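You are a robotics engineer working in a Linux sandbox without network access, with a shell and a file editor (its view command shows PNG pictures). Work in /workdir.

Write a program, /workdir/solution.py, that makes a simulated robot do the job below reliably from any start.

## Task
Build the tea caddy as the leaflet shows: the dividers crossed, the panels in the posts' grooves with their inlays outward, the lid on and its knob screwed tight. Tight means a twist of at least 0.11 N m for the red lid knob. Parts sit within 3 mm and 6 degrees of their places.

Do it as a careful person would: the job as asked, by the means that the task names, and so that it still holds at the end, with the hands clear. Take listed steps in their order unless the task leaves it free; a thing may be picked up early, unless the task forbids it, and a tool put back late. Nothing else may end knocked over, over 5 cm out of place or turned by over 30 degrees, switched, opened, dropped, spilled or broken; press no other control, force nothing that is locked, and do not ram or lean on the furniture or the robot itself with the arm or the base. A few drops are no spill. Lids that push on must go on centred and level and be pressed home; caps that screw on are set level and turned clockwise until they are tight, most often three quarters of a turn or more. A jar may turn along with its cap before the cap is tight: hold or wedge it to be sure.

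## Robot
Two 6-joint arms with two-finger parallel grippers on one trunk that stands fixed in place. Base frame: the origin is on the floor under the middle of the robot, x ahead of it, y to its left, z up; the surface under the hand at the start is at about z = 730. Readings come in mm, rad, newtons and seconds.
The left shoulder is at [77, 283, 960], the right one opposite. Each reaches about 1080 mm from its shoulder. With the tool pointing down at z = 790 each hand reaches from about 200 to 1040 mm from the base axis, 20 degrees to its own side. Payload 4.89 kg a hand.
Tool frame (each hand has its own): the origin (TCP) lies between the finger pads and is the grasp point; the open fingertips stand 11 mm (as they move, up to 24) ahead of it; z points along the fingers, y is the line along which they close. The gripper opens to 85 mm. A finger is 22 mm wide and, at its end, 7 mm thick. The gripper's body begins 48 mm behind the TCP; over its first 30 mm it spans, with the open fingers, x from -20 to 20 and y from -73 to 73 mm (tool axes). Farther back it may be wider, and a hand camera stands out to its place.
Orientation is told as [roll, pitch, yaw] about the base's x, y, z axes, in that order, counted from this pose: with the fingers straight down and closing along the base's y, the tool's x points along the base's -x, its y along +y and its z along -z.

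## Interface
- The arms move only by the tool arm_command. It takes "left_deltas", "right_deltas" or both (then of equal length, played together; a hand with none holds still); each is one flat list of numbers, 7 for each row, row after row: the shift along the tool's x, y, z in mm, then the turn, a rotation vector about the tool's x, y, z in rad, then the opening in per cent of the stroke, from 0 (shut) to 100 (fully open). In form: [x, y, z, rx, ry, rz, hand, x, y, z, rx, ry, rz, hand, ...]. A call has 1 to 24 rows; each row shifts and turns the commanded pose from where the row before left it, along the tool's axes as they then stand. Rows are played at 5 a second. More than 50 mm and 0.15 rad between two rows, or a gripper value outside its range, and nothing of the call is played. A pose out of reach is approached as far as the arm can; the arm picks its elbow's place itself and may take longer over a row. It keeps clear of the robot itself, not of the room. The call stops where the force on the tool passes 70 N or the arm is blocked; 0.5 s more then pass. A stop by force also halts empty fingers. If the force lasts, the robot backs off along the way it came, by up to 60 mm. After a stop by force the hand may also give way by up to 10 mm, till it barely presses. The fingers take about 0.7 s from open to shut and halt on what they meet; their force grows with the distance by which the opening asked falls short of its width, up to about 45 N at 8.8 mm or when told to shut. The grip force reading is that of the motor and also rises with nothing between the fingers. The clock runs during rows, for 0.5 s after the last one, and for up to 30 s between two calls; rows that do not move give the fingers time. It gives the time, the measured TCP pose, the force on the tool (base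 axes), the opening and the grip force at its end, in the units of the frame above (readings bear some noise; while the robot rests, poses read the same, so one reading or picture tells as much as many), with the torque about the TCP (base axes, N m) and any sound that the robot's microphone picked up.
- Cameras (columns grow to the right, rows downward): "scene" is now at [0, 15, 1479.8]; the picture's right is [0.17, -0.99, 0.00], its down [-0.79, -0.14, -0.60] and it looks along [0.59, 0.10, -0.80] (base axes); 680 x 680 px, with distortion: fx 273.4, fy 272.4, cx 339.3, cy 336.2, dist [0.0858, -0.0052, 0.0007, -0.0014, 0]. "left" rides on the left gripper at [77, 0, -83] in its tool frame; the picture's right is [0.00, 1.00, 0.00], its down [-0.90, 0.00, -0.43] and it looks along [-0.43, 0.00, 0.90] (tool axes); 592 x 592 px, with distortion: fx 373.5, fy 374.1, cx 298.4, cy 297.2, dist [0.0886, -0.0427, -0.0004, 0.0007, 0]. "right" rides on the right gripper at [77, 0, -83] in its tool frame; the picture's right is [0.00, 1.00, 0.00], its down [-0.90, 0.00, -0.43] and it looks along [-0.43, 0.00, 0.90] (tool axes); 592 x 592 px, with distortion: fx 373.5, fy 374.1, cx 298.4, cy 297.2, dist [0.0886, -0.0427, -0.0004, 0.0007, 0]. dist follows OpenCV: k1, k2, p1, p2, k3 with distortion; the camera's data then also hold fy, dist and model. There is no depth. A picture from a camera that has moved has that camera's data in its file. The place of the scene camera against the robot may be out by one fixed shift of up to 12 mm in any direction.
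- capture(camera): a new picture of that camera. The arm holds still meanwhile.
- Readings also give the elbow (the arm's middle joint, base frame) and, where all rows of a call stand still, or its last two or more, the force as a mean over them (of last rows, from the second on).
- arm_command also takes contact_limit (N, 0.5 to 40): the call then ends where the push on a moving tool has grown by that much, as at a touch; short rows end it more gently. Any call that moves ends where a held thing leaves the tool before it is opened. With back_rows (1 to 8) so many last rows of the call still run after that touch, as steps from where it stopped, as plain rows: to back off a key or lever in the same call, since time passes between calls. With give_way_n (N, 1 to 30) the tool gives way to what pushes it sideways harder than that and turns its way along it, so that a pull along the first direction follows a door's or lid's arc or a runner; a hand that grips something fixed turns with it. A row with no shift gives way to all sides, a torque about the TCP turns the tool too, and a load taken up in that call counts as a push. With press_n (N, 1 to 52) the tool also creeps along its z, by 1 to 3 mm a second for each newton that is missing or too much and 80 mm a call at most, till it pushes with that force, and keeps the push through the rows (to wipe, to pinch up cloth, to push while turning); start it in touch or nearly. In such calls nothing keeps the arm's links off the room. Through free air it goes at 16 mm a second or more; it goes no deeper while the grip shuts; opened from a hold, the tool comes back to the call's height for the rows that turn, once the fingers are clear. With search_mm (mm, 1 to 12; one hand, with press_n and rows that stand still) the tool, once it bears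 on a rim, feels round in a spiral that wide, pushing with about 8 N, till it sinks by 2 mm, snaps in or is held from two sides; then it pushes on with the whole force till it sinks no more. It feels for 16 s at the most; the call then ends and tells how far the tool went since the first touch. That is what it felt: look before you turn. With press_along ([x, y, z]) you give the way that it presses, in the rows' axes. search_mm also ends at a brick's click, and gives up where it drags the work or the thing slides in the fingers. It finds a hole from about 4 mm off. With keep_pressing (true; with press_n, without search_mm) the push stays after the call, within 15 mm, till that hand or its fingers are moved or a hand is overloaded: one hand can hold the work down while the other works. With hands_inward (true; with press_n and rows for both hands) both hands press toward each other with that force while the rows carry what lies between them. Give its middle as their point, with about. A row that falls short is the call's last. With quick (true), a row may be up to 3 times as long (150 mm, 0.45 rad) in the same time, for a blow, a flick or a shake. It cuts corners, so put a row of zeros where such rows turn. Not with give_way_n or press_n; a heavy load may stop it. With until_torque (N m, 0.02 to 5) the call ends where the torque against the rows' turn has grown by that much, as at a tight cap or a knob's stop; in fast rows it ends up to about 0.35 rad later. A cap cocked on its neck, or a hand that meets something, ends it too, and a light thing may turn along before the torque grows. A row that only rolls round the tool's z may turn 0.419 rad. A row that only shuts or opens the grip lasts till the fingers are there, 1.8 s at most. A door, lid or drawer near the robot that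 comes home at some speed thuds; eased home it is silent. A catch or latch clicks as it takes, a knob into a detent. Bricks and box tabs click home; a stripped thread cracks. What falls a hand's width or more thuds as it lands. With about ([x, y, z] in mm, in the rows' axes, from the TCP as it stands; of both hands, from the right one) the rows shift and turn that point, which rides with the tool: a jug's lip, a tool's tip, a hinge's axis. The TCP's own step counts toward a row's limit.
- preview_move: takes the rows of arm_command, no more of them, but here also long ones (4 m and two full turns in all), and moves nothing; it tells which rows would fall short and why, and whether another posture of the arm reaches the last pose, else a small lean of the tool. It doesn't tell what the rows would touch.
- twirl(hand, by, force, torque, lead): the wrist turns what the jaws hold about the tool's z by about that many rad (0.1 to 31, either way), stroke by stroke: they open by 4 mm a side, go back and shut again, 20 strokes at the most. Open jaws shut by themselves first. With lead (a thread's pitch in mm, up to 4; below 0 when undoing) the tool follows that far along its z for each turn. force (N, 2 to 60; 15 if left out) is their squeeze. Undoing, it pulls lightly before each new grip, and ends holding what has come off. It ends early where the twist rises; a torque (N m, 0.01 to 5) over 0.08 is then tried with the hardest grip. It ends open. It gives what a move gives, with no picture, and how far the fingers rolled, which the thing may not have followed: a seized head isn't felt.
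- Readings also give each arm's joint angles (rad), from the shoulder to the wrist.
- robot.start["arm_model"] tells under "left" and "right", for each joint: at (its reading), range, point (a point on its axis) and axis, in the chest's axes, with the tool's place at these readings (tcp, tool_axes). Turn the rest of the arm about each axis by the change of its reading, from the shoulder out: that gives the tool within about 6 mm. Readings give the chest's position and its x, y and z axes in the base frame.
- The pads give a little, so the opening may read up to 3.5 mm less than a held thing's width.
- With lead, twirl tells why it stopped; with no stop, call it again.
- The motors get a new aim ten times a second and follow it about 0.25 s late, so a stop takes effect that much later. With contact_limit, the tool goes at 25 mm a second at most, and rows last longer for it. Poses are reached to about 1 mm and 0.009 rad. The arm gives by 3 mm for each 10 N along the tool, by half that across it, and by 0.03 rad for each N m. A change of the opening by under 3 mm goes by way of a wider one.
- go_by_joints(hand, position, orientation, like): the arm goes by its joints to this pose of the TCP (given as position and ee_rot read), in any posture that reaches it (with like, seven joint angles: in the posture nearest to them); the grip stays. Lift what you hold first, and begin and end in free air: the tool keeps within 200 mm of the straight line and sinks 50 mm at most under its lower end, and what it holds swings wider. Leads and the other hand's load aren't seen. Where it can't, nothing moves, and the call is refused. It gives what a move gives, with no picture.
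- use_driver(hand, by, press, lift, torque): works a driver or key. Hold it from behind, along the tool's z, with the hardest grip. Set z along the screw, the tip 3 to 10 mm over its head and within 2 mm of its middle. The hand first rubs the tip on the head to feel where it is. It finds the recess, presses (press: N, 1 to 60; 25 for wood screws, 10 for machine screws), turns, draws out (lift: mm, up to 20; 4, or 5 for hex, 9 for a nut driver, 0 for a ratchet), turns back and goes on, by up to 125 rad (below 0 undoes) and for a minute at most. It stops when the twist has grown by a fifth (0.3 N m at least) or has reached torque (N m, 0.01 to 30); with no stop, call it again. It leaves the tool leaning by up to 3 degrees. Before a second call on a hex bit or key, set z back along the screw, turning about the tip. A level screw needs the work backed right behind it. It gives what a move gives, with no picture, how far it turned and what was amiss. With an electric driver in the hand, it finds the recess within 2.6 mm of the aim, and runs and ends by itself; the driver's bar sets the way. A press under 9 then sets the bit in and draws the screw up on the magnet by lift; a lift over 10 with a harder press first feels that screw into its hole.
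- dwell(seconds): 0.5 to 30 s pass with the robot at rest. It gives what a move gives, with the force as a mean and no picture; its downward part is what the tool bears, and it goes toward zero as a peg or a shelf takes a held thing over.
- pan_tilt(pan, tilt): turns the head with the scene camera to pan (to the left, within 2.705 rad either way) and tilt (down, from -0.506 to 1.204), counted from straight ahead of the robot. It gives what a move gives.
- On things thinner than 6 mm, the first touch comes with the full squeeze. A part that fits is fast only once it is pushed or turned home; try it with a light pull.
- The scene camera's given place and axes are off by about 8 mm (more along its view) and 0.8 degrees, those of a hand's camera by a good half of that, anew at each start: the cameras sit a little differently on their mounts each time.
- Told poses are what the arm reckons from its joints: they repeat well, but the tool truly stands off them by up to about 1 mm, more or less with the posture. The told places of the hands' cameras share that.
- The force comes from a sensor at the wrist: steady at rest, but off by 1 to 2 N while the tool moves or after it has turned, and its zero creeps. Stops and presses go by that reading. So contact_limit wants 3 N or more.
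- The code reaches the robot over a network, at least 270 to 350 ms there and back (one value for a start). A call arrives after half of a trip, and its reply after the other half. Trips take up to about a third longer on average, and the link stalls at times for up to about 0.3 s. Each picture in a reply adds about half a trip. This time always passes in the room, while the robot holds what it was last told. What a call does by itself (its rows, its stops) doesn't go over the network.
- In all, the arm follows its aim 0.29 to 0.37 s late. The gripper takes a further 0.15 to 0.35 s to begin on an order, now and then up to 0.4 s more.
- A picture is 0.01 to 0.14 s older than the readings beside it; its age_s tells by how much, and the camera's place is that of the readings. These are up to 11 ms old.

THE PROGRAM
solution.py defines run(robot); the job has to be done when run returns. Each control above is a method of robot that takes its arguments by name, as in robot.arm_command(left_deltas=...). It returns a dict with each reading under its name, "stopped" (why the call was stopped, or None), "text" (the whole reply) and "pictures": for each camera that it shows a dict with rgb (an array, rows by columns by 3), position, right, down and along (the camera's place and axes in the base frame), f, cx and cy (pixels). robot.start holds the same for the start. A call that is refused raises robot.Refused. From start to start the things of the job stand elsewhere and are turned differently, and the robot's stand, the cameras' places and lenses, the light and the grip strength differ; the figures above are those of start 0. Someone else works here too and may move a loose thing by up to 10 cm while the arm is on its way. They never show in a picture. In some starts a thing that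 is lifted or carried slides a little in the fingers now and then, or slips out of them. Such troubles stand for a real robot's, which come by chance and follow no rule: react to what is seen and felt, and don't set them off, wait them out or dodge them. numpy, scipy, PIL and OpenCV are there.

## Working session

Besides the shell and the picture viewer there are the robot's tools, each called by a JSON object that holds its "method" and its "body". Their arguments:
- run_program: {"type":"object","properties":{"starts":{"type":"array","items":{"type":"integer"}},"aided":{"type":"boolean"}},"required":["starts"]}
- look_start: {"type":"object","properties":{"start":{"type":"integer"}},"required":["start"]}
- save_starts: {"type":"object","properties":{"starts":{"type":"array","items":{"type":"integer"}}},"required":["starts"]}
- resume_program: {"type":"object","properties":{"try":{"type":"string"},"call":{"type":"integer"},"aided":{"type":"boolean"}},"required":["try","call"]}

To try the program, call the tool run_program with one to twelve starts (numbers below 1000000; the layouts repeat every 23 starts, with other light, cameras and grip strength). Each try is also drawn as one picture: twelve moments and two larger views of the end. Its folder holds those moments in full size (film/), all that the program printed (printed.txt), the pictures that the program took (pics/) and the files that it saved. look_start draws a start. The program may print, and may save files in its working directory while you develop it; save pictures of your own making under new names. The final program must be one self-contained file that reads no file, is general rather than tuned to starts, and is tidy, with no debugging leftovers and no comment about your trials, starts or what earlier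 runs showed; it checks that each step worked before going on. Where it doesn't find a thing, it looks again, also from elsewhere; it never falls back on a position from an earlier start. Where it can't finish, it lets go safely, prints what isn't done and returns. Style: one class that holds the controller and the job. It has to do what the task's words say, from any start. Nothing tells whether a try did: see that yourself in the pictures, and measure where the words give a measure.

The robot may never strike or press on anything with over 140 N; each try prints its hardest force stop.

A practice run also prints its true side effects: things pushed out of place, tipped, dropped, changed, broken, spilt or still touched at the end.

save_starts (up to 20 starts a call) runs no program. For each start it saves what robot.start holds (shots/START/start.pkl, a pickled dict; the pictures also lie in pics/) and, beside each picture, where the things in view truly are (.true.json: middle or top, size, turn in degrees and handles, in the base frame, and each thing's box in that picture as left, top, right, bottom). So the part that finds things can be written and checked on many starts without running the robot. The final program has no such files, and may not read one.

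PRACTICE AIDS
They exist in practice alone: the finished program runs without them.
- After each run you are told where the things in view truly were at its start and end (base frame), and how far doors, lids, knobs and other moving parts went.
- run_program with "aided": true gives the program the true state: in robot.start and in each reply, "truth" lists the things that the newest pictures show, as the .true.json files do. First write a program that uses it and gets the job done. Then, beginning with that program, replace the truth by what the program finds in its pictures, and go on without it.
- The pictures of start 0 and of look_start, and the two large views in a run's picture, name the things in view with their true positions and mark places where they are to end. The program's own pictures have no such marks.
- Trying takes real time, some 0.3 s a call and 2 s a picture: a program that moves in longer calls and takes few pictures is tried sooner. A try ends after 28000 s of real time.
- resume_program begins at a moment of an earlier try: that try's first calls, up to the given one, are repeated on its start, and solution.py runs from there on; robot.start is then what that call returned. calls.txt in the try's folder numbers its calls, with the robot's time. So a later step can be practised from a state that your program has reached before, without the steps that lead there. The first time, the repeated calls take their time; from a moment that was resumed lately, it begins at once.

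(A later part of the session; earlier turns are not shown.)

```bash
cd /workdir/src; cat c_pic.py d0_class.py
```

```text
# ---------------------------------------------------------------- pictures

def project(view, points):
    lens = view.lens
    seen = (points - view.pose[:3, 3]) @ view.pose[:3, :3]
    depth = np.maximum(seen[..., 2], 1)
    x, y = seen[..., 0] / depth, seen[..., 1] / depth
    k1, k2, p1, p2, k3 = lens.dist
    r = np.minimum(x * x + y * y, 2)
    bend = 1 + r * (k1 + r * (k2 + r * k3))
    return np.stack([lens.f * (x * bend + 2 * p1 * x * y + p2 * r + 2 * p2 * x * x) + lens.cx,
                     lens.fy * (y * bend + 2 * p2 * x * y + p1 * r + 2 * p1 * y * y) + lens.cy], -1)


def in_picture(view, pixels, border=4):
    return ((pixels > border) & (pixels < np.array(view.image.shape[1::-1]) - border - 1)).all(-1)


def sample(image, pixels):
    return cv2.remap(image, pixels.astype(np.float32), None, cv2.INTER_LINEAR,
                     borderMode=cv2.BORDER_REPLICATE)


def smooth(view):
    return cv2.GaussianBlur(view.image.astype(np.float32), (0, 0), 0.7)


def tint(rgb):
    red, green, blue = np.moveaxis(np.log(rgb.astype(np.float32) + 4), -1, 0)
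    return np.stack([green, red - green, blue - green], -1)


def colour_votes(image, board_tint):
    """For each colour and each second pixel: from -1, surely not it, to 1. Glare counts as pale."""
    small = cv2.GaussianBlur(image, (0, 0), 0.9)[::2, ::2]
    spread = np.float32([0.22, 0.05, 0.055])
    tints = np.moveaxis((tint(small) - board_tint) / spread, -1, 0).copy()
    misfit = np.array([np.min([((tints - shade[:, None, None]) ** 2).sum(0)
                               for shade in np.float32(shades) / spread], 0)
                       for shades in COLOURS.values()])
    likely = (1 + misfit / 4) ** -3.5
    votes = np.clip(2.5 * likely / (likely.max(0) + 1e-3) - 1, -1, 1)
    glare = (small[..., 0] > 250) & (small[..., 1] > 215)
    votes[:, glare] = [[{"pale": 1, "paper": 0}.get(name, -1)] for name in COLOURS]
    return votes.astype(np.float16)


def covered(view, boxes, grow=3):
    """Mask, at half size, of the pixels that the boxes cover."""
    mask = np.zeros(view.votes.shape[1:], np.uint8)
    points = placed(boxes, grid(*[(-1, 0, 1)] * 3))
    ahead = (points - view.pose[:3, 3]) @ view.pose[:3, 2] > 10
    for pixels, use in zip(np.clip(project(view, points) / 2, -3000, 3000).astype(np.int32), ahead):
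        if use.sum() > 2:
            cv2.fillConvexPoly(mask, cv2.convexHull(pixels[use]), 1)
    return cv2.dilate(mask, np.ones((grow, grow), np.uint8)) > 0


def colour_score(shape, poses, polls, spots=slice(None)):
    """How well the polls, pairs of a view and its votes, show the shape at each pose: 1 at best."""
    points, colours = placed(poses, shape.spots[spots]), shape.colours[spots]
    total = weight = 0
    for view, votes in polls:
        pixels = project(view, points)
        cells = np.clip(pixels / 2 + 0.5, 0, np.array(votes.shape[:0:-1]) - 1).astype(int)
        cast = votes[colours, cells[..., 1], cells[..., 0]] * in_picture(view, pixels)
        total = total + cast.sum(-1, dtype=float)
        weight = weight + abs(cast).sum(-1, dtype=float)
    return total / (weight + 0.4 * len(colours))


def edge_pixels(view, poses, edges):
    """Where edge points fall in the picture, and the normals of the edges there."""
    pixels = project(view, placed(poses, edges[:, :3]))
    along = unit(project(view, placed(poses, edges[:, :3] + 0.2 * edges[:, 3:])) - pixels)
    return pixels, along[..., ::-1] * (-1, 1)


def contrast(one_side, other_side):
    """The step between two colours, 1 for a clear edge."""
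    return norm(one_side - other_side, axis=-1) / (4 + 0.05 * norm(one_side + other_side, axis=-1))


def edge_score(view, image, poses, edges, width=1.0):
    """For each pose, the edge points that the picture bears out, less a toll for every point."""
    if not len(edges):
        return np.zeros(len(poses))
    pixels, normals = edge_pixels(view, poses, edges)
    step = contrast(sample(image, pixels + width * normals), sample(image, pixels - width * normals))
    return (step / (step + 0.6) - 0.35).sum(-1)


def nearest_edges(image, pixels, normals, radius):
    """Offset along each normal to the best edge within the radius, and the trust in it."""
    offsets = np.arange(-radius - 1, radius + 1.1, 0.5)
    across = pixels[:, None] + offsets[:, None] * normals[:, None]
    along = normals[:, None, ::-1] * (-1, 1)
    profile = sum(sample(image, across + k * along) for k in (-1, 0, 1)) / 3
    slope = norm(profile[:, 2:] - profile[:, :-2], axis=-1)
    before, here, after, offsets = slope[:, :-2], slope[:, 1:-1], slope[:, 2:], offsets[2:-2]
    strength = np.minimum(2 * contrast(profile[:, 3:-1], profile[:, 1:-3]), 2)
    strength *= (here >= before) & (here >= after)
    best = np.arange(len(pixels)), (strength * np.exp(-(offsets / radius) ** 2)).argmax(1)
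    peak = 0.25 * (before - after)[best] / np.minimum((before - 2 * here + after)[best], -1e-6)
    return offsets[best[1]] + np.clip(peak, -0.5, 0.5), np.clip(strength[best] - 0.2, 0, 1)


# ---------------------------------------------------------------- the controller and the job

SURFACE = 730.0                                   # about the table's height
SWAY = (0.3, 0.3, 0.3, 0.001, 0.001, 0.001)       # error of a camera's told pose
TURN_STEP = 0.5 * DEGREE                          # the arm takes whole millimetres and half degrees
FINGER_PLAY = 7.0                                 # between an open finger and the part
TWIST = 0.17                                      # N m, to tighten the knob
HOPS = [(0, 0), (0, 0.5), (0, -0.5), (0.6, 0), (-0.6, 0), (0.6, 0.6), (-0.6, -0.6), (0.6, -0.6),
        (-0.6, 0.6), (0, 1.2), (0, -1.2), (1.3, 0), (-1.3, 0)]


class Mishap(Exception):
    """A step did not go as planned."""


class CaddyBuilder:
    def __init__(self, robot):
        self.robot, self.reading = robot, robot.start
        self.random = np.random.default_rng(0)
        self.side, self.opening, self.held, self.astray = 1, STROKE, None, None
        self.mount, self.bias = np.zeros(6), np.zeros((2, 3))
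        self.board_tint = np.array([4.85, -0.02, -0.07])
        self.base = Record(shape=BASE, pose=None)
        self.leaflet = Record(shape=LEAFLET, pose=None)
        self.parts = [Record(kind=kind, shape=shape, pose=None, sure=False, step=None)
                      for kind, shape in PARTS.items() for _ in range(1 if kind in ("lid", "knob") else 4)]
        self.lid, self.knob = self.parts[0], self.parts[-1]

    # ------------------------------------------------------------ moving

    @property
    def hand(self):
        return "left" if self.side > 0 else "right"

    @property
    def gap(self):
        return float(np.clip(self.reading[self.hand + "_finger_gap"], 0, STROKE))

    @property
    def told_tool(self):
        turn = Rotation.from_euler("xyz", self.reading[self.hand + "_ee_rot"]).as_rotvec()
        return frame(self.reading[self.hand + "_position"], turn) @ DOWN

    @property
    def tool(self):
        """The TCP's pose, set right by the last picture."""
        return moved(self.told_tool, *self.bias)

    def play(self, poses, **options):
        """Lead the TCP through the poses; return why the arm stopped short, or None."""
        steps = inv(np.array([self.tool, *poses[:-1]])) @ np.array(poses)
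        rows = np.column_stack([steps[:, :3, 3], turn_of(steps),
                                np.full(len(steps), 100 * self.opening / STROKE)])
        for first in range(0, len(rows), 24):
            deltas = {self.hand + "_deltas": rows[first:first + 24].ravel().tolist()}
            self.reading = self.robot.arm_command(**deltas, **options)
            if self.reading["stopped"]:
                break
        if self.held:
            self.held.pose = self.tool @ self.held.grip
            if self.gap < 0.6 * self.held.width:
                part, self.held = self.held, None
                part.pose[2, 3] = self.base.pose[2, 3]
                raise Mishap(f"the {part.kind} slipped out of the fingers")
        return self.reading["stopped"]

    def glide(self, poses):
        """A move through free air."""
        stopped = self.play(poses)
        if stopped:
            raise Mishap(stopped)

    def grip(self, opening):
        self.opening = float(np.clip(opening, 0, STROKE))
        self.play([self.tool])

    def rise(self, height):
        count = int(height // 30) + 1
        self.glide(moved(self.tool, np.outer(np.ceil(np.arange(1, count + 1) * height / count), Z)))

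    def lower(self, steps, limit):
        """Go down by these steps, in whole millimetres; return whether something was touched."""
        return bool(self.play(moved(self.tool, -np.outer(np.cumsum(steps), Z)), contact_limit=limit))

    def load(self):
        """The boxes of the hand and of what it holds, in the tool's frame."""
        held = [self.held.grip @ self.held.shape.boxes] if self.held else []
        return np.vstack([finger_boxes(self.gap), finger_boxes(self.opening), HAND_BOXES, *held])

    def lifted(self, tools):
        """The poses, raised where need be so that hand and load pass over every part."""
        tops = heights(self.solids(self.leaflet, self.held))[1]
        ceiling = max(tops.max(), self.base.pose[2, 3] + 55) + 18
        lowest = heights(tools[..., None, :, :] @ self.load())[0].min(-1)
        return moved(tools, np.maximum(ceiling - lowest, 0)[..., None] * Z)

    def passable(self, tools):
        leaflet, load = self.leaflet.pose @ LEAFLET.boxes, self.load()
        return all(clearance(np.vstack([tool @ load, link_boxes(tool, self.side)]), leaflet) > 4
                   for tool in tools)

    def get_clear(self):
        height = self.lifted(self.tool)[2, 3] - self.tool[2, 3]
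        if height > 3:
            self.rise(height)

    def travel(self, goal):
        """Go up, then over everything to above the goal, round the leaflet if need be."""
        self.get_clear()
        end = self.lifted(goal)
        middle = tool_line(self.tool, end, self.side)
        middle = middle[len(middle) // 2]
        detours = [[moved(middle, self.base.pose[:3, :3] @ (0, -aside, up))]
                   for aside, up in ((60, 0), (130, 0), (130, 120), (220, 120))]
        for detour in [[]] + detours:
            stations = [self.tool, *detour, end]
            path = self.lifted(np.vstack([tool_line(a, b, self.side)
                                          for a, b in zip(stations, stations[1:])]))
            if self.passable(path[:-1]):
                ahead = [self.tool, *path]
                return self.glide(np.vstack([tool_line(a, b, self.side) for a, b in zip(ahead, path)]))
        raise Mishap("there is no free way past the leaflet")

    def park(self):
        """Lift the hand and draw it back to its own side."""
        self.opening = STROKE
        high = moved(self.tool, Z * max(0, 1080 - self.tool[2, 3]))
        rest = frame((450, 420 * self.side, 1080)) @ DOWN
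        self.glide([*tool_line(self.tool, high, self.side), *tool_line(high, rest, self.side)])
```

```bash
cd /workdir/src; cat d_eyes.py
```

```text
    # ------------------------------------------------------------ seeing

    def make_view(self, picture, mount):
        axes = np.array([picture["right"], picture["down"], picture["along"]]).T
        told = frame(picture["position"], turn_of(axes))
        lens = Record(f=picture["f"], fy=picture.get("fy", picture["f"]), cx=picture["cx"],
                      cy=picture["cy"], dist=picture.get("dist", np.zeros(5)))
        return Record(image=np.asarray(picture["rgb"], np.uint8), lens=lens, told=told,
                      pose=told @ frame(mount[:3], mount[3:]), sway=np.zeros(6),
                      fingers=np.zeros((0, 4, 4)))

    def grade(self, view):
        """Sort the picture's pixels into colours, with the work board as the grey card."""
        points = placed(self.base.pose, grid(np.arange(-380, 400, 20), np.arange(-90, 180, 20),
                                             [BOARD_TOP]))
        pixels = project(view, points)
        bare = in_picture(view, pixels)
        bare[bare] = ~hidden(np.vstack([self.solids(), view.fingers]), view.pose[:3, 3], points[bare])
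        if bare.sum() >= 20:
            self.board_tint = np.median(tint(sample(view.image, pixels[None, bare])[0]), 0)
        view.votes = colour_votes(view.image, self.board_tint)

    def solids(self, *without):
        """The boxes of all things whose place is known."""
        return np.vstack([self.base.pose @ JIG.boxes] + [
            thing.pose @ thing.shape.boxes for thing in (self.base, self.leaflet, *self.parts)
            if thing.pose is not None and not any(thing is other for other in without)])

    def polls(self, thing, views):
        """The views' colour votes, without those that other things or the background explain."""
        table, board, *others = self.solids(thing)
        cells = frame(grid(np.linspace(-0.875, 0.875, 8), np.linspace(-0.75, 0.75, 4), [1]))
        tiles, pale, polls = cells @ box(0.125, 0.25, 0.001), list(COLOURS).index("pale"), []
        for view in views:
            votes = view.votes * ~covered(view, np.vstack([others, view.fingers]))
            votes[(votes > 0) & ~covered(view, table @ tiles, 1)] = 0
            votes[pale][(votes[pale] > 0) & ~covered(view, board @ tiles, 1)] = 0
            polls.append((view, votes))
        return polls

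    def outline(self, thing, view):
        """The thing's edge points, in its own frame, that the view should show."""
        eye, shape = view.pose[:3, 3], thing.shape
        sight = unit(placed(inv(thing.pose), eye[None]) - shape.curved[:, :3])
        rim = abs(dot(sight, shape.curved[:, 3:])) < 0.07
        contour = np.hstack([shape.curved[rim, :3], unit(np.cross(sight, shape.curved[:, 3:]))[rim]])
        edges = np.vstack([shape.edges, contour])
        points = placed(thing.pose, edges[:, :3])
        pixels = project(view, points)
        shown = in_picture(view, pixels)
        boxes = np.vstack([self.solids(thing), thing.pose @ shape.boxes, view.fingers])
        shown[shown] = ~hidden(boxes, eye, points[shown])
        return edges[shown][np.unique(pixels[shown] // 2 @ (1, 1000), return_index=True)[1]]

    def fit(self, thing, views, slack=0, sway=0, mount=0, axes=np.eye(3), radii=(6, 4, 2, 2)):
        """Lay the thing's edges on those in the pictures, and return the edge score.

        slack, sway and mount are the expected errors (3 shifts, 3 turns) of the thing's pose along
        the axes, of each view's pose and of the camera's mount; what has none stays as it is.
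        thing.seen then tells whether the pictures bear the thing out.
        """
        start = thing.pose
        spread = np.concatenate([np.zeros(6) + s for s in [slack, mount] + [sway] * len(views)])
        state = np.concatenate([np.zeros(6), self.mount] + [view.sway for view in views])
        shown = [(i, view, smooth(view), edges) for i, view in enumerate(views)
                 if len(edges := self.outline(thing, view))]
        for radius in radii if shown else ():
            slopes, offsets, trust = [], [], []
            for i, view, image, edges in shown:
                points = placed(thing.pose, edges[:, :3])
                pixels, normals = edge_pixels(view, thing.pose, edges)
                pull = dot(project(view, points + 0.1 * np.eye(3)[:, None]) - pixels, normals).T / 0.1
                own, seen = (np.hstack([pull @ turn, np.cross(points - pivot[:3, 3], pull) @ turn])
                             for pivot, turn in ((thing.pose, axes), (view.pose, view.pose[:3, :3])))
                slope = np.zeros((len(edges), len(state)))
                slope[:, :6], slope[:, 6:12], slope[:, 12 + 6 * i:18 + 6 * i] = own, -seen, -seen
                slopes.append(slope * spread)
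                for store, found in zip((offsets, trust), nearest_edges(image, pixels, normals, radius)):
                    store.append(found)
            slopes, offsets, trust = np.vstack(slopes), np.hstack(offsets), np.hstack(trust)
            prior = np.divide(state, spread, out=np.zeros_like(state), where=spread > 0)
            step = np.zeros_like(state)
            for scale in (radius, radius / 2, radius / 3, radius / 3):
                weighted = slopes.T * trust / (1 + ((offsets - slopes @ step) / scale) ** 2) ** 2
                step = np.linalg.solve(weighted @ slopes + np.eye(len(state)), weighted @ offsets - prior)
            state = state + step * spread
            thing.pose, self.mount = moved(start, axes @ state[:3], axes @ state[3:6]), state[6:12]
            if np.any(sway):
                for view, own_sway in zip(views, state[12:].reshape(-1, 6)):
                    view.sway = own_sway
                    view.pose = view.told @ frame(*np.split(self.mount + own_sway, 2))
        score = sum(edge_score(view, image, thing.pose[None], edges)[0] for _, view, image, edges in shown)
        thing.seen = score > 5 + 0.08 * sum(len(edges) for *_, edges in shown)
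        return score

    def climb(self, score, pose, spread, axes=np.eye(3), rounds=5, count=250):
        """Random search for the best scoring pose near the given one."""
        for shrink in 0.6 ** np.arange(rounds):
            steps = self.random.normal(size=(count, 6)) * spread * shrink
            steps[0] = 0
            tries = moved(pose, steps[:, :3] @ axes.T, steps[:, 3:] @ axes.T)
            scores = score(tries)
            pose = tries[scores.argmax()]
        return pose, scores.max()

    def board_in(self, view):
        """Rough pose of the base in a scene picture, or None: green felt, dark rim, grey board."""
        def tints(points):
            pixels = project(view, points)
            return tint(sample(view.image, pixels)), in_picture(view, pixels)

        def score(poses):
            found, valid = tints(placed(poses, spots))
            errors = found - expected
            errors = (errors - np.median(errors, 1, keepdims=True)) / (0.4, 0.08, 0.08)
            return (valid / (1 + dot(errors, errors))).mean(1)

        xs = np.linspace(-385, 385, 12)
        swatches = {"green": grid((-30, 0, 30), (-30, 0, 30), [5]),
                    "dark": placed(spins(Z, 4), grid([66], (-66, -22, 22), [0])).reshape(-1, 3),
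                    "board": grid(xs, (-98, 176), [BOARD_TOP]),
                    "pale": grid(xs, (-130, 210), [TABLE_TOP])}
        spots = np.vstack(list(swatches.values()))
        expected = np.array([COLOURS[name][name == "pale"] for name in swatches for _ in swatches[name]])
        places = grid(np.arange(250, 1150, 12), np.arange(-800, 800, 12), [SURFACE - TABLE_TOP])
        felt, valid = tints(places[:, None] + swatches["green"])
        redder = tints(places[:, None] + swatches["dark"])[0][..., 1].mean(1) - felt[..., 1].mean(1)
        tries = products(frame(places[np.argsort(-redder * valid.all(1))[:60]]), spins(Z, 72))
        pose, quality = self.climb(score, tries[score(tries).argmax()], (6, 6, 0, 0, 0, 0.03))
        return pose if quality > 0.3 else None

    def sight_base(self, view):
        """Set the view's pose by the base in it, and return where the view first put the base."""
        def score(poses):
            return colour_score(BASE, poses, [(view, view.votes)])

        before = view.pose
        tries = moved(self.base.pose, grid(np.arange(-60, 61, 5), np.arange(-60, 61, 5), [0]))
        seen, quality = self.climb(score, tries[score(tries).argmax()], (4, 4, 3, 0, 0, 0.04))
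        if quality < 0.3:
            return None
        view.pose = self.base.pose @ inv(seen) @ view.pose
        offset = inv(view.told) @ view.pose
        view.sway = np.hstack([offset[:3, 3], turn_of(offset)]) - self.mount
        self.fit(self.base, [view], sway=[30] * 3 + [0.1] * 3, radii=(8, 5, 3))
        return before @ inv(view.pose) @ self.base.pose

    def calibrate(self, views):
        """Fit the base's pose and the camera's mount to views from all round the base."""
        for slack, radii in (((30, 30, 5, 0, 0, 0.1), (3, 3, 2)), ((3, 3, 3, 0, 0, 0.01), (2, 2))):
            self.fit(self.base, views, slack, SWAY, [6] * 3 + [0.012] * 3, radii=radii)

    def find_leaflet(self, views):
        """The leaflet stands on the table behind the board."""
        def score(poses):
            return colour_score(LEAFLET, poses, polls)

        polls = [(view, view.votes * ~covered(view, view.fingers)) for view in views]
        places = frame(grid(np.arange(-300, 301, 25), np.arange(200, 451, 15), [TABLE_TOP]))
        tries = self.base.pose @ products(places, frame(turn=np.outer(np.linspace(-0.6, 0.6, 13), Z)))
        pose, quality = self.climb(score, tries[score(tries).argmax()], (12, 8, 0, 0, 0, 0.05))
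        if quality > 0.4:
            self.leaflet.pose = pose

    def ground(self, step):
        """Points on the table, the board and the base where a part's middle may rest."""
        places, points = grid(*[np.arange(*span, step) for span in TABLE]), []
        for spans, top in ((((-48, 48),) * 2, 5), (((-80, 80),) * 2, 0), (BOARD, BOARD_TOP),
                           (TABLE, TABLE_TOP)):
            points.append(np.insert(places[beyond(spans, places) < 7], 2, top, axis=1))
            places = places[beyond(spans, places) > 0]
        return placed(self.base.pose, np.vstack(points))

    def rack_poses(self, part):
        """The poses in which the part stands in a rack of its kind."""
        if part.kind not in RACKS:
            return np.zeros((0, 4, 4))
        places = grid([RACKS[part.kind].x], RACK_ROWS, [BOARD_TOP + part.shape.half[2]])
        return self.base.pose @ frame(places)

    def search(self, part, views, near=None, within=np.inf):
        """Poses in which the part's colours show in the views, one for each way of resting."""
        def score(poses, spots=slice(None)):
            return colour_score(part.shape, poses, polls, spots)

        polls, found = self.polls(part, views), []
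        ground = self.ground(6)
        if near is not None:
            ground = ground[norm(ground[:, :2] - near[:2], axis=1) < within]
        for rest in part.shape.rests if len(ground) else ():
            places = frame(ground + Z * (abs(UP[rest][2, :3]) @ part.shape.half))
            likely = places[np.argsort(-score(places @ UP[rest], slice(1)))[:300]]
            tries = np.vstack([products(likely, spins(Z, 24) @ UP[rest]), self.rack_poses(part)])
            found.append(self.climb(score, tries[score(tries).argmax()], (3, 3, 0, 0, 0, 0.12)))
        found.sort(key=lambda pair: -pair[1])
        return [pose for pose, quality in found if quality > max(0.4, found[0][1] - 0.2)
                and gap_between(pose, found[0][0])[0] < 40]

    def settle(self, part, views, spread, slack, axes=np.eye(3), count=200):
        """Measure a part whose pose is known to about the spread; return its edge score."""
        def score(poses):
            return sum(edge_score(view, image, poses, edges, 1.5) for view, image, edges in shown)

        shown = [(view, smooth(view), self.outline(part, view)) for view in views]
        part.pose, _ = self.climb(score, part.pose, spread, axes, 4, count)
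        return self.fit(part, views, slack, axes=axes, radii=(4, 3, 2))

    def track(self, part, view, slack, spread, axes=np.eye(3)):
        """Measure a part that should be within the slack of its pose.

        Return whether it has clearly shifted, by something like the spread, instead.
        """
        score = self.fit(part, [view], slack, axes=axes, radii=(4, 3, 2))
        steady = part.pose, part.seen
        gain = self.settle(part, [view], spread, slack, axes, 1200) - score
        distance, angle = gap_between(part.pose, steady[0])
        shifted = gain > 3 + 0.03 * abs(score) and distance + 30 * angle > 1.3
        if not shifted:
            part.pose, part.seen = steady
        return shifted

    def recognise(self, part, views, poses):
        """Give the part the pose, of these and their look-alikes, that the edges bear out best."""
        part.pose, results = poses[0], []
        views = sorted(views, key=lambda view: -len(self.outline(part, view)))[:4]
        for part.pose in products(poses, part.shape.alike):
            spread = (1.5, 1.5, 0, 0, 0, 3 / part.shape.half[:2].max())
            score = self.settle(part, views, spread, (3, 3, 2, 0.06, 0.06, 0.2))
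            results.append((score, part.pose, part.seen))
        _, part.pose, part.seen = max(results, key=lambda result: result[0])
```

```bash
cd /workdir/src; cat e_look.py f_plan.py
```

```text
    # ------------------------------------------------------------ looking

    def adopt(self, view):
        """Take the tool's pose from the view's."""
        tool, told = view.pose @ inv(CAMERA @ frame(self.mount[:3], self.mount[3:])), self.told_tool
        self.bias = tool[:3, 3] - told[:3, 3], turn_of(tool @ inv(told))
        view.fingers = tool @ finger_boxes(max(self.gap - 1.5, 0))
        if self.held:
            self.held.pose = tool @ self.held.grip

    def look(self, by_base=False):
        """A picture from where the hand is; by_base makes the base in it the measure of all."""
        picture = self.robot.capture(camera=self.hand)["pictures"][self.hand]
        view = self.make_view(picture, self.mount)
        self.adopt(view)
        if by_base:
            self.fit(self.base, [view], sway=3 * np.array(SWAY), radii=(5, 3, 2))
            self.adopt(view)
        self.grade(view)
        return view

    def bearing(self, point):
        """The direction from the shoulder to a point."""
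        return np.arctan2(point[1] - 420 * self.side, point[0] - 60)

    def look_at(self, point, distance, bearing, dip, subject=None, by_base=False):
        """A picture of a point, from as near to the wanted direction as the arm can get."""
        changes = grid(np.arange(-120, 121, 12) * DEGREE, np.arange(-24, 33, 8) * DEGREE, (1, 0.8, 1.25))
        changes = changes[np.argsort(abs(changes - (0, 0, 1)) @ (1, 1.5, 1.5))]
        tools = (frame(point, np.outer(bearing + changes[:, 0], Z))
                 @ frame(turn=np.outer(dip + changes[:, 1] - QUARTER, Y)) @ DOWN
                 @ frame(np.outer(-distance * changes[:, 2], Z), QUARTER * Z) @ inv(CAMERA))
        self.opening, solids = STROKE, self.solids(subject, self.base)
        tools = self.lifted(tools)
        arm = arm_at(tools, self.side)
        for tool in tools[arm.able & (arm.reach < 795) & (abs(arm.roll) < 2.6) & (lean_of(tools) < 0.9)]:
            blocked = subject and hidden(solids, (tool @ CAMERA)[:3, 3], point[None] + 10 * Z)[0]
            if not blocked and self.passable([tool]):
                self.travel(tool)
                return self.look(by_base)
        raise Mishap("no viewpoint is in reach")

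    def find_board(self):
        """Find the base with the head camera, choose the arm for the job and park the other."""
        picture = self.robot.start["pictures"]["scene"]
        for pan in (0.0, 0.6, -0.6, None):
            self.base.pose = self.board_in(self.make_view(picture, np.zeros(6)))
            if self.base.pose is not None:
                break
            if pan is None:
                raise Mishap("the work board was not found")
            for self.side in (1, -1):
                self.park()
            self.reading = self.robot.pan_tilt(pan=pan, tilt=0.9)
            picture = self.robot.capture(camera="scene")["pictures"]["scene"]
        self.side = -1 if self.base.pose[1, 3] > 0 else 1
        self.park()
        self.side = -self.side
        # Until the leaflet is found it may stand anywhere behind the board.
        self.leaflet.pose = self.base.pose @ frame((0, 240, TABLE_TOP)) @ np.diag([1.6, 1, 1, 1])

    def circle_base(self):
        """Views from all round the base, which fix its pose and the camera's mount."""
        views = []
        for turn, dip, distance in ((0, 65, 300), (-90, 82, 240), (-90, 48, 240), (0, 45, 240),
                                    (90, 48, 240), (90, 82, 240)):
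            middle = self.base.pose[:3, 3]
            view = self.look_at(middle, distance, self.bearing(middle) + turn * DEGREE, dip * DEGREE)
            seen = self.sight_base(view)
            if seen is not None and not views:
                self.base.pose = frame([*seen[:2, 3], middle[2]], turn_of(seen) * Z)
                seen = self.sight_base(view)
            if seen is not None:
                views.append(view)
        if len(views) < 4:
            raise Mishap("the hand camera does not show the base")
        self.calibrate(views)
        return views

    def sweep(self, turn=0):
        """Views of the whole table: where each aims and which way it looks, in the jig's frame."""
        aims = ((400, -50, 125), (210, -80, 125), (-20, -110, 115), (-255, -50, 115), (-255, 100, 130),
                (-220, 210, 170), (-20, 230, 150), (190, 210, 170), (400, 180, 160))
        yaw = turn_of(self.base.pose)[2]
        return [self.look_at(placed(self.base.pose, np.array([[x, y, 0]]))[0], 330,
                             yaw + (bearing + turn) * DEGREE, 55 * DEGREE) for x, y, bearing in aims]

    def take_stock(self, views):
        """Find every part that is not built in yet."""
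        self.find_leaflet(views)
        loose = [part for part in self.parts if not part.step]
        for part in loose:
            part.pose = None
        for part in loose:
            poses = self.search(part, views)
            if poses:
                self.recognise(part, views, poses)
                part.sure = any(gap_between(part.pose, rack)[0] < 5 for rack in self.rack_poses(part))
                if not part.seen:
                    part.pose = None

    def look_round(self):
        self.astray = None
        self.take_stock(self.sweep(self.random.uniform(-40, 40)))

    def side_views(self, part, distance):
        place = part.pose[:3, 3]
        return [self.look_at(place, distance, self.bearing(place) + turn * DEGREE, 52 * DEGREE, part)
                for turn in (-45, 45)]

    def find(self, part):
        """Look closely at a part from two sides, and farther round if it is not where it was."""
        for distance, within in ((190, 120), (300, 250), (190, 120)):
            known, views = part.pose, self.side_views(part, distance)
            self.recognise(part, views, self.search(part, views, known[:3, 3], within) + [known])
            part.sure = part.seen and distance < 200 and gap_between(part.pose, known)[0] < 50
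            if part.sure:
                return
            if not part.seen:
                part.pose = known
                if distance > 200:
                    break
        self.look_round()

    # ------------------------------------------------------------ planning

    def strain(self, tools):
        """How awkward the TCP poses are; infinite where the arm or the grasp won't do."""
        low, high = arm_at(tools, self.side), arm_at(moved(tools, 100 * Z), self.side)
        able = low.able & high.able & (lean_of(tools) < 50 * DEGREE) & (abs(tools[..., 2, 1]) < 0.35)
        cost = (4 * lean_of(tools) + 0.2 * abs(low.roll) + 3 * np.maximum(abs(low.roll) - 2.6, 0)
                + 0.03 * np.maximum(high.reach - 785, 0))
        return np.where(able, cost, np.inf)

    def has_room(self, part, pose, grasp, width, margin):
        """Whether the hand, open and shut, is clear of everything with the part at this pose."""
        tool, solids = pose @ grasp, self.solids(part)
        spread, shut = tool @ finger_boxes(min(width + 2 * FINGER_PLAY, STROKE)), tool @ finger_boxes(width)
        hand, own = tool @ HAND_BOXES, pose @ part.shape.boxes
        floor, others, fingers = solids[:2], solids[2:], np.vstack([spread, shut])
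        return (clearance(fingers, others, 5) > margin
                and clearance(fingers, floor, 2) > 1 and clearance(np.vstack([spread, hand]), own, 2) > 1
                and clearance(np.vstack([hand, link_boxes(tool, self.side)]), solids) > 2 + 2 * margin)

    def holds(self, part, pose, final):
        """Grasps of the part at this pose, with their widths and costs."""
        options = [grip for grip in GRIPS[part.kind] if grip.final or not final]
        tools = pose @ np.array([grip.pose for grip in options])
        level = (lean_of(tools) < (10 if final else 50) * DEGREE) & (abs(tools[:, 2, 1]) < 0.35)
        options, tools = [grip for grip, keep in zip(options, level) if keep], tools[level]
        if not options:
            return tools, np.zeros(0), np.zeros(0)
        tips = heights(tools[:, None] @ np.array([finger_boxes(grip.width)[0] for grip in options])[:, None])
        lift = np.maximum(heights(pose @ part.shape.boxes)[0].min() + 1.7 - tips[0][:, 0], 0)
        tools = moved(tools, np.outer(lift, Z))
        anchors = np.array([grip.anchor for grip in options]) @ pose[:3, :3].T
        widths = np.array([grip.width for grip in options], float)
        costs = (self.strain(tools) + norm(anchors[:, :2], axis=1) / 20 - anchors[:, 2] / 30
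                 + widths / 40 + lift / 10)
        return inv(pose) @ tools, widths, costs

    def moves(self, part, pose, targets, final, margin):
        """Ways to take the part from this pose to the targets, one for each target, best first."""
        grasps, widths, costs = self.holds(part, pose, final)
        usable = np.argsort(costs)[:min(np.isfinite(costs).sum(), 150)]
        if not len(usable) or not len(targets):
            return
        tools = targets @ grasps[usable, None]
        total = costs[usable, None] + self.strain(tools)
        if final:
            total[lean_of(tools) > 10 * DEGREE] = np.inf
        free, served = {}, set()
        for flat in np.argsort(total, axis=None)[:min(np.isfinite(total).sum(), 3000)]:
            row, target = divmod(flat, len(targets))
            grasp, width = grasps[usable[row]], widths[usable[row]]
            if row not in free:
                free[row] = self.has_room(part, pose, grasp, width, margin)
            if free[row] and target not in served and self.has_room(part, targets[target], grasp, width, margin):
                served.add(target)
                yield Record(part=part, grasp=grasp, width=width, target=targets[target], index=target,
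                             final=final, cost=total[row, target])

    def rests(self, part):
        """Poses in which the part can be put down for a while, on the roomiest places in reach."""
        def level(points):
            """How far the points are from the board's edge, or from the outskirts of the table."""
            local = placed(inv(self.base.pose), points)
            return np.minimum(abs(beyond(BOARD, local)), -beyond(TABLE, local) - 50)

        def fits(pose):
            bulk = pose @ box(*half)
            return (level(placed(bulk, grid(*[np.linspace(-1, 1, 9)] * 3))).min() > 10
                    and clearance(bulk[None], solids[2:]) > 12)

        half, solids, places = part.shape.half, self.solids(part), self.ground(20)
        reach = arm_at(frame(places + 60 * Z) @ DOWN, self.side).reach
        places, reach = places[abs(reach - 520) < 250], reach[abs(reach - 520) < 250]
        room = [clearance(frame(place)[None] @ box(1, 1, (1, 70)), solids[2:], 90) for place in places]
        worth = np.minimum(room, level(places) + 20) - ((reach - 540) / 50) ** 2
        lying = np.array([frame(Z * (abs(UP[up][2, :3]) @ half)) @ UP[up] for up in part.shape.stands])
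        poses = []
        for _ in range(5):
            spot = places[worth.argmax()]
            worth[norm(places - spot, axis=1) < 70] = -np.inf
            if len(poses) < 50 * len(lying):
                poses += filter(fits, frame(spot) @ products(spins(Z, 24), lying))
        for rack in self.rack_poses(part):
            on_end = rack @ frame(Z * (half[0] - half[2])) @ products(spins(Z, 2), [UP["x"], UP["-x"]])
            if clearance(on_end[0] @ part.shape.boxes, solids[len(JIG.boxes):]) > 10:
                poses += list(on_end)
        return np.reshape(poses, (-1, 4, 4))

    def plan(self, parts, goals):
        """The first move of the shortest chain of moves that takes one of the parts to a goal."""
        def turnovers(part, poses):
            """The least number of rests that the part needs to come to stand as at the goal."""
            upright = np.max(poses[..., 2, :3] @ goals[:, 2, :3].T, -1)
            flat = (part.kind in RACKS) & (abs(poses[..., 2, 1]) > 0.7)
            return np.where(flat, 2, np.round(1 - upright))

        def first_move(part, pose, depth, margin):
            if turnovers(part, pose) > depth:
                return None
            if not depth:
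                return next(self.moves(part, pose, goals, True, margin), None)
            if id(part) not in rests:
                rests[id(part)] = self.rests(part)
            targets = rests[id(part)][turnovers(part, rests[id(part)]) < depth]
            for move in islice(self.moves(part, pose, targets, False, margin), 40 // depth):
                if first_move(part, move.target, depth - 1, margin):
                    return move
            return None

        rests = {}
        for depth, margin in product(range(4), (4, 1.5)):
            found = [move for part in parts if (move := first_move(part, part.pose, depth, margin))]
            if found:
                return min(found, key=lambda move: move.cost)
        raise Mishap(f"no way was found to grasp the {parts[0].kind}")
```

```bash
cd /workdir/src; cat g_job.py z_dbg.py
```

```text
    # ------------------------------------------------------------ handling

    def measure_held(self, by_base):
        """See how the held part lies between the fingers."""
        part, view = self.held, self.look(by_base)
        part.pose, spin = self.tool @ part.first_grip, 0.04 * (part is self.lid)
        slid = self.track(part, view, (0.8, 0.3, 0.3, 0.003, 0.012, 0.002 + spin), (3, 0, 3, 0, 0.05, spin),
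                          self.tool[:3, :3])
        part.grip = inv(self.tool) @ part.pose
        if slid:
            part.first_grip = part.grip
        return view

    def pick(self, move):
        """Look at the part once more from above, then grasp it."""
        part, self.opening = move.part, STROKE
        self.travel(part.pose @ move.grasp)
        expected, part.sure, self.astray = part.pose, False, part
        self.track(part, self.look(), (1.5, 1.5, 0.3, 0.005, 0.005, 0.03), (3, 3, 0, 0, 0, 0.04))
        if not part.seen or gap_between(part.pose, expected)[0] > 6:
            part.pose = expected
            raise Mishap(f"the {part.kind} has moved")
        target = part.pose @ move.grasp
        self.opening = min(move.width + 2 * FINGER_PLAY, STROKE)
        above = moved(target, Z * round(self.tool[2, 3] - target[2, 3]))
        self.glide([*tool_line(self.tool, above, self.side)] + [above] * 4)
        self.approach(target)
        self.grip(0)
        if not -3.5 < self.gap - move.width < 2.5:
            self.grip(move.width + 2 * FINGER_PLAY)
            raise Mishap(f"the fingers missed the {part.kind}")
        part.width, part.grip, self.held = move.width, inv(move.grasp), part
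        part.grip[[0, 2], 3] = (inv(self.tool) @ part.pose)[[0, 2], 3]
        part.first_grip = part.grip

    def approach(self, target):
        """Bring the open fingers down round a part, feeling for anything in their way."""
        depth = round(self.tool[2, 3] - target[2, 3])
        count = max(depth // 5, 1)
        shifts = np.round(np.outer(np.arange(1, count + 1) / count, -depth * Z)
                          + (target[:3, 3] - self.tool[:3, 3]) * (1, 1, 0))
        if self.play(moved(self.tool, shifts), contact_limit=7) and self.tool[2, 3] > target[2, 3] + 3:
            raise Mishap("the fingers met something on the way down")

    def height_over(self, goal):
        """How far the held part's lowest point is above the goal's."""
        boxes = self.held.shape.boxes
        return heights(self.held.pose @ boxes)[0].min() - heights(goal @ boxes)[0].min()

    def align(self, goal, height, tries=3):
        """Put the held part's lower end over the goal, trading half degrees against millimetres."""
        part, aim = self.held, moved(goal, height * Z)
        keys = CORNERS * np.minimum(part.shape.half, (50, 50, np.inf))
        keys = keys[np.argsort(keys @ goal[2, :3])[:4]]
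        for _ in range(tries):
            turns = np.round(turn_of(aim @ inv(part.pose)) / TURN_STEP) + grid(*[(-1, 0, 1)] * 3)
            turns = np.vstack([np.zeros(3), turns * TURN_STEP])
            poses = moved(self.tool, turn=turns) @ part.grip
            errors = placed(aim, keys) - placed(poses, keys)
            shifts = np.round(errors.mean(1))
            shifts[0] = 0
            left = (errors - shifts[:, None]) * (1, 1, 0.15)
            costs = np.sqrt(dot(left, left).mean(1)) + 10 * norm(turn_of(aim @ inv(poses)), axis=1)
            costs[0] -= 0.1
            best = costs.argmin()
            if best == 0:
                break
            self.glide(tool_line(self.tool, moved(self.tool, shifts[best], turns[best]), self.side))

    def sink(self, goal, height, limit):
        """Go down to a height over the goal, slowly at both ends; return whether it was stopped."""
        depth = round(self.height_over(goal) - height)
        fast = max(depth - 8, 0) // 3
        steps = [1] * min(depth, 6) + [3] * fast + [1] * (depth - 6 - 3 * fast)
        return bool(steps) and self.lower(steps, limit)

    def enter(self, goal, gate, below, by_base):
        """Take the held part past a narrow opening, gate mm over the goal, and on to below."""
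        for count, hop in enumerate(HOPS):
            self.align(moved(goal, goal[:3, :2] @ hop), gate + 2.5)
            if not self.sink(goal, below, 4) or self.height_over(goal) < gate - 2.5:
                return
            self.rise(3)
            if count % 3 == 0:
                self.measure_held(by_base)
        raise Mishap(f"the {self.held.kind} does not go in")

    def bring(self, goal, height, by_base):
        """Carry the held part to a height over the goal; return the view from there."""
        self.travel(goal @ inv(self.held.grip))
        self.measure_held(by_base)
        self.align(goal, self.height_over(goal), tries=1)
        depth = round(self.height_over(goal) - height)
        if self.lower([5] * (depth // 5) + [depth % 5], 7):
            raise Mishap(f"the {self.held.kind} met something on the way down")
        return self.measure_held(by_base)

    def seat(self, goal):
        """Lower the held part until it bears on its seat."""
        for limit in (5, 8, 12):
            self.sink(goal, -5, limit)
            if self.height_over(goal) < 1.2:
                break
        if not -4 < self.height_over(goal) < 2.5:
            raise Mishap(f"the {self.held.kind} does not reach its seat")

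    def release(self):
        part, self.held = self.held, None
        self.grip(part.width + 2 * FINGER_PLAY)
        self.get_clear()
        self.grip(STROKE)

    def put_down(self, rest):
        """Leave the held part on the table or, on its end, in a rack."""
        if self.held.kind in RACKS and abs(rest[2, 0]) > 0.7:
            self.bring(rest, RAIL_HEIGHT + 5, False)
            self.enter(rest, RAIL_HEIGHT, 0, False)
        else:
            self.bring(rest, 8, False)
            self.align(rest, 4, tries=2)
        self.seat(rest)
        self.release()

    def put_aside(self):
        """Put the held part down wherever the present grasp allows."""
        part = self.held
        rests, grasp = self.rests(part), inv(part.grip)
        costs = self.strain(rests @ grasp) + self.random.uniform(0, 0.5, len(rests))
        for rest in rests[np.argsort(costs)[:np.isfinite(costs).sum()]]:
            if self.has_room(part, rest, grasp, part.width, 1.5):
                return self.put_down(rest)
        raise Mishap(f"there is no place to put the {part.kind} down")

    def withdraw(self):
        """Let go of what is held, on whatever lies below it, and take the hand away."""
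        if self.held:
            self.lower([4] * int((self.held.pose[2, 3] - SURFACE) / 4 + 2), 6)
            self.release()
        if self.leaflet.pose is not None:
            self.get_clear()
        self.park()

    # ------------------------------------------------------------ the job

    def across_slots(self, view, goal):
        """Where an upper divider must start, to meet the slots of the lower ones as they stand."""
        ends = []
        for part in self.parts:
            if part.kind == "divider" and part.step and not part.step.crossing:
                self.fit(part, [view], (0.5, 0.1, 0.1, 0.003, 0.002, 0.002), axes=part.pose[:3, :3],
                         radii=(4, 2, 2))
                slots = placed(inv(goal) @ part.pose, np.array([(-19, 0, 0), (19, 0, 0)]))
                ends.append(slots[abs(slots[:, 1]).argmin(), :2])
        (x0, y0), (x1, y1) = ends
        return goal @ frame((0, (y0 + y1) / 2, 0), Z * 0.6 * (y1 - y0) / (x1 - x0))

    def insert(self, goal, step):
        """Take the held part through the step's openings, or just straighten it if it is in."""
        distance, angle = gap_between(self.held.pose, goal)
        if distance < 8 and angle < 0.3 and abs(self.height_over(goal)) < 2:
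            self.rise(2)
            self.measure_held(True)
            self.align(goal, 2)
        else:
            view = self.bring(goal, step.gates[0] + 5, True)
            start = self.across_slots(view, goal) if step.crossing else goal
            for gate, below in zip(step.gates, step.gates[1:]):
                self.enter(start, gate, below + 2.5, True)
            self.enter(goal, step.gates[-1], 1, True)
        self.seat(goal)
        self.release()

    def screw_on(self, goal):
        """Set the held knob on the lid's stud, turn it until it is tight and return its seat."""
        def on_lid():
            return frame(placed(self.lid.pose, KNOB_SEAT[None])[0], turn_of(goal))

        view = self.bring(on_lid(), 2 * THREAD + 5, False)
        self.fit(self.lid, [view], (1, 1, 0.5, 0.003, 0.003, 0.01), radii=(5, 3, 2))
        thread = moved(on_lid(), THREAD * Z)
        self.enter(thread, THREAD, 1, False)
        self.seat(thread)
        self.held, upright = None, self.tool
        for _ in range(6):
            self.reading = self.robot.twirl(hand=self.hand, by=9, force=20, torque=TWIST, lead=PITCH)
            self.opening = self.gap
            if "torque" in (self.reading["stopped"] or ""):
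                self.get_clear()
                return on_lid()
            shift = np.round(upright[:3, 3] - self.tool[:3, 3]) * (1, 1, 0)
            self.glide([moved(self.tool, shift, np.cross(self.tool[:3, 2], upright[:3, 2]))])
        raise Mishap("the knob does not get tight")

    def sits(self, part, goal):
        distance, angle = gap_between(part.pose, goal)
        if part is self.knob:
            angle = 0
        return part.seen and distance < (1.2 if part.kind == "divider" else 2) and angle < 3.5 * DEGREE

    def check(self, part, goal):
        """See that the part sits at its goal; if that is in doubt, look again from two sides."""
        part.pose = goal
        self.track(part, self.look(by_base=True), (1, 1, 0.4, 0.01, 0.01, 0.03), (2, 2, 1, 0.02, 0.02, 0.08))
        if not self.sits(part, goal):
            part.pose = goal
            self.settle(part, self.side_views(part, 200), (2, 2, 2, 0.04, 0.04, 0.08),
                        (2, 2, 2, 0.05, 0.05, 0.1), count=600)
        if not self.sits(part, goal):
            raise Mishap(f"the {part.kind} does not sit right")

    def choose(self, step):
        """The next move for the step; a part that has strayed onto the base comes first."""
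        astray = self.astray
        if astray and not astray.sure:
            self.find(astray)
        loose = [part for part in self.parts
                 if part.kind == step.kind and not part.step and part.pose is not None]
        if not loose:
            self.look_round()
            raise Mishap(f"no {step.kind} was in sight")
        on_base = [part for part in loose if gap_between(part.pose, self.base.pose)[0] < 130]
        return self.plan(on_base or loose, self.base.pose @ step.poses)

    def advance(self, step):
        """One move toward the step's end: a closer look, a change of grasp or the fitting itself."""
        self.get_clear()
        if self.held:
            return self.put_aside()
        move = self.choose(step)
        part = move.part
        if not part.sure:
            return self.find(part)
        self.pick(move)
        if not move.final:
            return self.put_down(move.target)
        if part is self.knob:
            self.check(part, self.screw_on(move.target))
        else:
            self.insert(move.target, step)
            self.check(part, move.target)
        part.step, part.goal, self.astray = step, move.target, None

    def done(self, step):
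        return any(part.step is step for part in self.parts)

    def install(self, step):
        """Do one step of the leaflet, through as many moves and mishaps as it takes."""
        mishaps = 0
        for _ in range(25):
            try:
                self.advance(step)
            except (Mishap, self.robot.Refused) as mishap:
                print(f"{step.name}: {mishap}")
                mishaps += 1
            if self.done(step):
                return
            if mishaps > 5:
                break
        raise Mishap(f"gave up on {step.name}")

    def square_lid(self):
        """Tightening the knob may turn the lid along; if so, lift it by its boss and set it back."""
        lid, knob = self.lid, self.knob
        lid.shape = Record(**vars(lid.shape))
        lid.shape.boxes = np.vstack([lid.shape.boxes, frame(KNOB_SEAT) @ knob.shape.boxes])
        knob.pose = None
        try:
            self.check(lid, lid.goal)
        except Mishap:
            step, lid.step, lid.sure = lid.step, None, lid.seen
            self.install(step)

    def build(self):
        self.find_board()
        views = self.circle_base() + self.sweep()
        self.calibrate(views)
        self.take_stock(views)
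        for step in STEPS:
            self.install(step)
        self.square_lid()

    def run(self):
        for work in (self.build, self.withdraw):
            try:
                work()
            except (Mishap, self.robot.Refused) as mishap:
                print(f"Stopped: {mishap}")
        undone = [step.name for step in STEPS if not self.done(step)]
        print("Not done: " + ", ".join(undone) if undone else "The caddy is built.")


def run(robot):
    CaddyBuilder(robot).run()


# ---------------------------------------------------------------- development only
import pickle as _pk, time as _time, traceback as _tb
cv2.setNumThreads(1)
np.set_printoptions(precision=2, suppress=True, linewidth=220)
_LOG = [None]
def L(*a):
    print(*a, file=_LOG[0], flush=True)
class _Rec:
    def __init__(s, robot, keep=True):
        s._r, s.start, s.Refused, s.n, s.t = robot, robot.start, robot.Refused, 0, 0
        s._f = open('calls.pkl', 'wb') if keep else None
        if keep: _pk.dump(robot.start, s._f)
    def __getattr__(s, name):
        def call(**k):
            r = getattr(s._r, name)(**k); s.n += 1; s.t = r.get('time', s.t); s.truth = r.get('truth')
            if s._f: _pk.dump((name, k, r), s._f); s._f.flush()
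            extra = [l for l in r.get('text', '').split('\n') if l and not l.startswith(('left', 'right', 'time', 'chest', 'head', 'stopped', 'truth', 'pic'))]
            if name != 'capture' and (extra or name == 'twirl'): L('      #%d %s' % (s.n, name), r.get('stopped'), extra[:4])
            return r
        return call
class Dbg(CaddyBuilder):
    def rel(s, T, G=None):
        D = inv(s.base.pose if G is None else G) @ T
        return '%s %s' % (D[:3, 3].round(2), (turn_of(D) / DEGREE).round(2))
    def tag(s): return '#%d t%.0f cpu%.0f' % (s.robot.n, s.robot.t, _time.process_time())
    def play(s, poses, **o):
        try: r = super().play(poses, **o)
        finally:
            rd = s.reading
            if 'contact_limit' in o or rd['stopped']:
                L('     ', s.tag(), 'play', len(poses), o, 'F', rd[s.hand + '_force'], 'gap', s.gap, (rd['stopped'] or '')[:70], 'held ' + s.rel(s.held.pose, s.G) if s.held and hasattr(s, 'G') else 'tool ' + s.rel(s.tool, poses[-1]))
        return r
    def look(s, by_base=False):
        v = super().look(by_base); v.n = s.robot.n
        if by_base: L('     ', s.tag(), 'sway', v.sway * [1, 1, 1, 1e3, 1e3, 1e3])
        return v
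    def tr(s, part):
        T = [t for t in getattr(s.robot, 'truth', None) or [] if part.kind in t['name'] and ('knob' in t['name']) == (part.kind == 'knob')]
        if not T or part.pose is None: return ''
        t = min(T, key=lambda t: norm(part.pose[:3, 3] - t['centre']))
        return 'TRUTH d %s yaw %s tilt %s' % ((part.pose[:3, 3] - t['centre']).round(1), t['yaw'], t['tilt'])
    def fit(s, thing, views, *a, **k):
        r = super().fit(thing, views, *a, **k); s.sc = r; return r
    def track(s, part, view, *a):
        b = part.pose; r = super().track(part, view, *a); n = len(s.outline(part, view))
        L('    ', s.tag(), 'track', part.kind, s.rel(part.pose, b), 'seen', part.seen, 'SHIFT' * int(r), 'n', n, 'q %.2f' % (edge_score(view, smooth(view), part.pose[None], s.outline(part, view))[0] / max(n, 1)), s.tr(part))
        s.snap(part, [view], b); return r
    def snap(s, part, views, before=None):
        if s.robot._f:
            with open('fits.pkl', 'ab') as f:
                _pk.dump([(v.n, part.kind, project(v, placed(part.pose, s.outline(part, v)[:, :3])).astype(np.float32), project(v, placed(s.base.pose, s.outline(s.base, v)[:, :3])).astype(np.float32)) for v in views], f)
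    def recognise(s, part, views, poses):
        super().recognise(part, views, poses)
        L('    ', s.tag(), 'recognise', part.kind, len(poses), s.rel(part.pose), 'up', part.pose[2, :3], 'seen', part.seen, s.tr(part))
        if len(views) < 4: s.snap(part, views)
    def calibrate(s, views):
        super().calibrate(views); L(s.tag(), 'calib', s.base.pose[:3, 3], turn_of(s.base.pose) / DEGREE, s.mount * [1, 1, 1, 1e3, 1e3, 1e3], 'sway', np.abs([v.sway for v in views]).max(0) * [1, 1, 1, 1e3, 1e3, 1e3])
    def take_stock(s, views):
        super().take_stock(views); L(s.tag(), 'stock: missing', [p.kind for p in s.parts if p.pose is None], 'leaflet', (inv(s.base.pose) @ s.leaflet.pose)[:2, 3])
    def pick(s, m):
        t = m.part.pose @ m.grasp; g = m.target @ m.grasp
        L('  ', s.tag(), 'pick', m.part.kind, s.rel(m.part.pose), 'final' if m.final else 'REST ' + s.rel(m.target), 'w', m.width, 'tcp', m.grasp[:3, 3].round(), 'lean %.0f>%.0f roll %.0f>%.0f reach %.0f>%.0f' % (lean_of(t) / DEGREE, lean_of(g) / DEGREE, arm_at(t, s.side).roll / DEGREE, arm_at(g, s.side).roll / DEGREE, arm_at(t, s.side).reach, arm_at(g, s.side).reach))
        super().pick(m); L('     ', s.tag(), 'gap', s.gap)
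    def bring(s, goal, *a):
        s.G = goal; return super().bring(goal, *a)
    def insert(s, goal, step):
        s.G = goal; return super().insert(goal, step)
    def seat(s, goal):
        super().seat(goal); L('    ', s.tag(), 'seated', s.rel(s.held.pose, goal))
    def align(s, goal, h, tries=3):
        n = s.robot.n; super().align(goal, h, tries)
        low = np.array([[0, 0, -np.sign(goal[2, 2]) * s.held.shape.half[2]]])
        L('     ', s.tag(), 'align', s.robot.n - n, s.rel(s.held.pose, s.G), 'foot', placed(inv(s.G) @ s.held.pose, low)[0, :2], 'aim', (inv(s.G) @ goal)[:2, 3])
    def check(s, part, goal):
        try: super().check(part, goal)
        finally: L('    ', s.tag(), 'check', s.rel(part.pose, goal), part.seen)
    def install(s, step):
        L(s.tag(), '==', step.name); super().install(step)
    def advance(s, step):
        try: super().advance(step)
        except Exception as e:
            L('  ', s.tag(), 'MISHAP', repr(e)); raise
    def make_view(s, picture, mount):
        if s.robot._f:
            with open('state.pkl', 'ab') as f: _pk.dump((s.robot.n, s.side, s.mount, s.base.pose, s.leaflet.pose, s.board_tint, [(p.kind, p.pose, p is s.held, getattr(p, 'first_grip', None), p.step and p.step.name) for p in s.parts]), f)
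        return super().make_view(picture, mount)
def run(robot, keep=True, log='log.txt'):
    _LOG[0] = open(log, 'w')
    b = Dbg(_Rec(robot, keep))
    try: b.run()
    except Exception:
        L(_tb.format_exc()); print(_tb.format_exc()[-300:])
    L(b.tag(), 'END', [st.name for st in STEPS if not b.done(st)])
    return b
```

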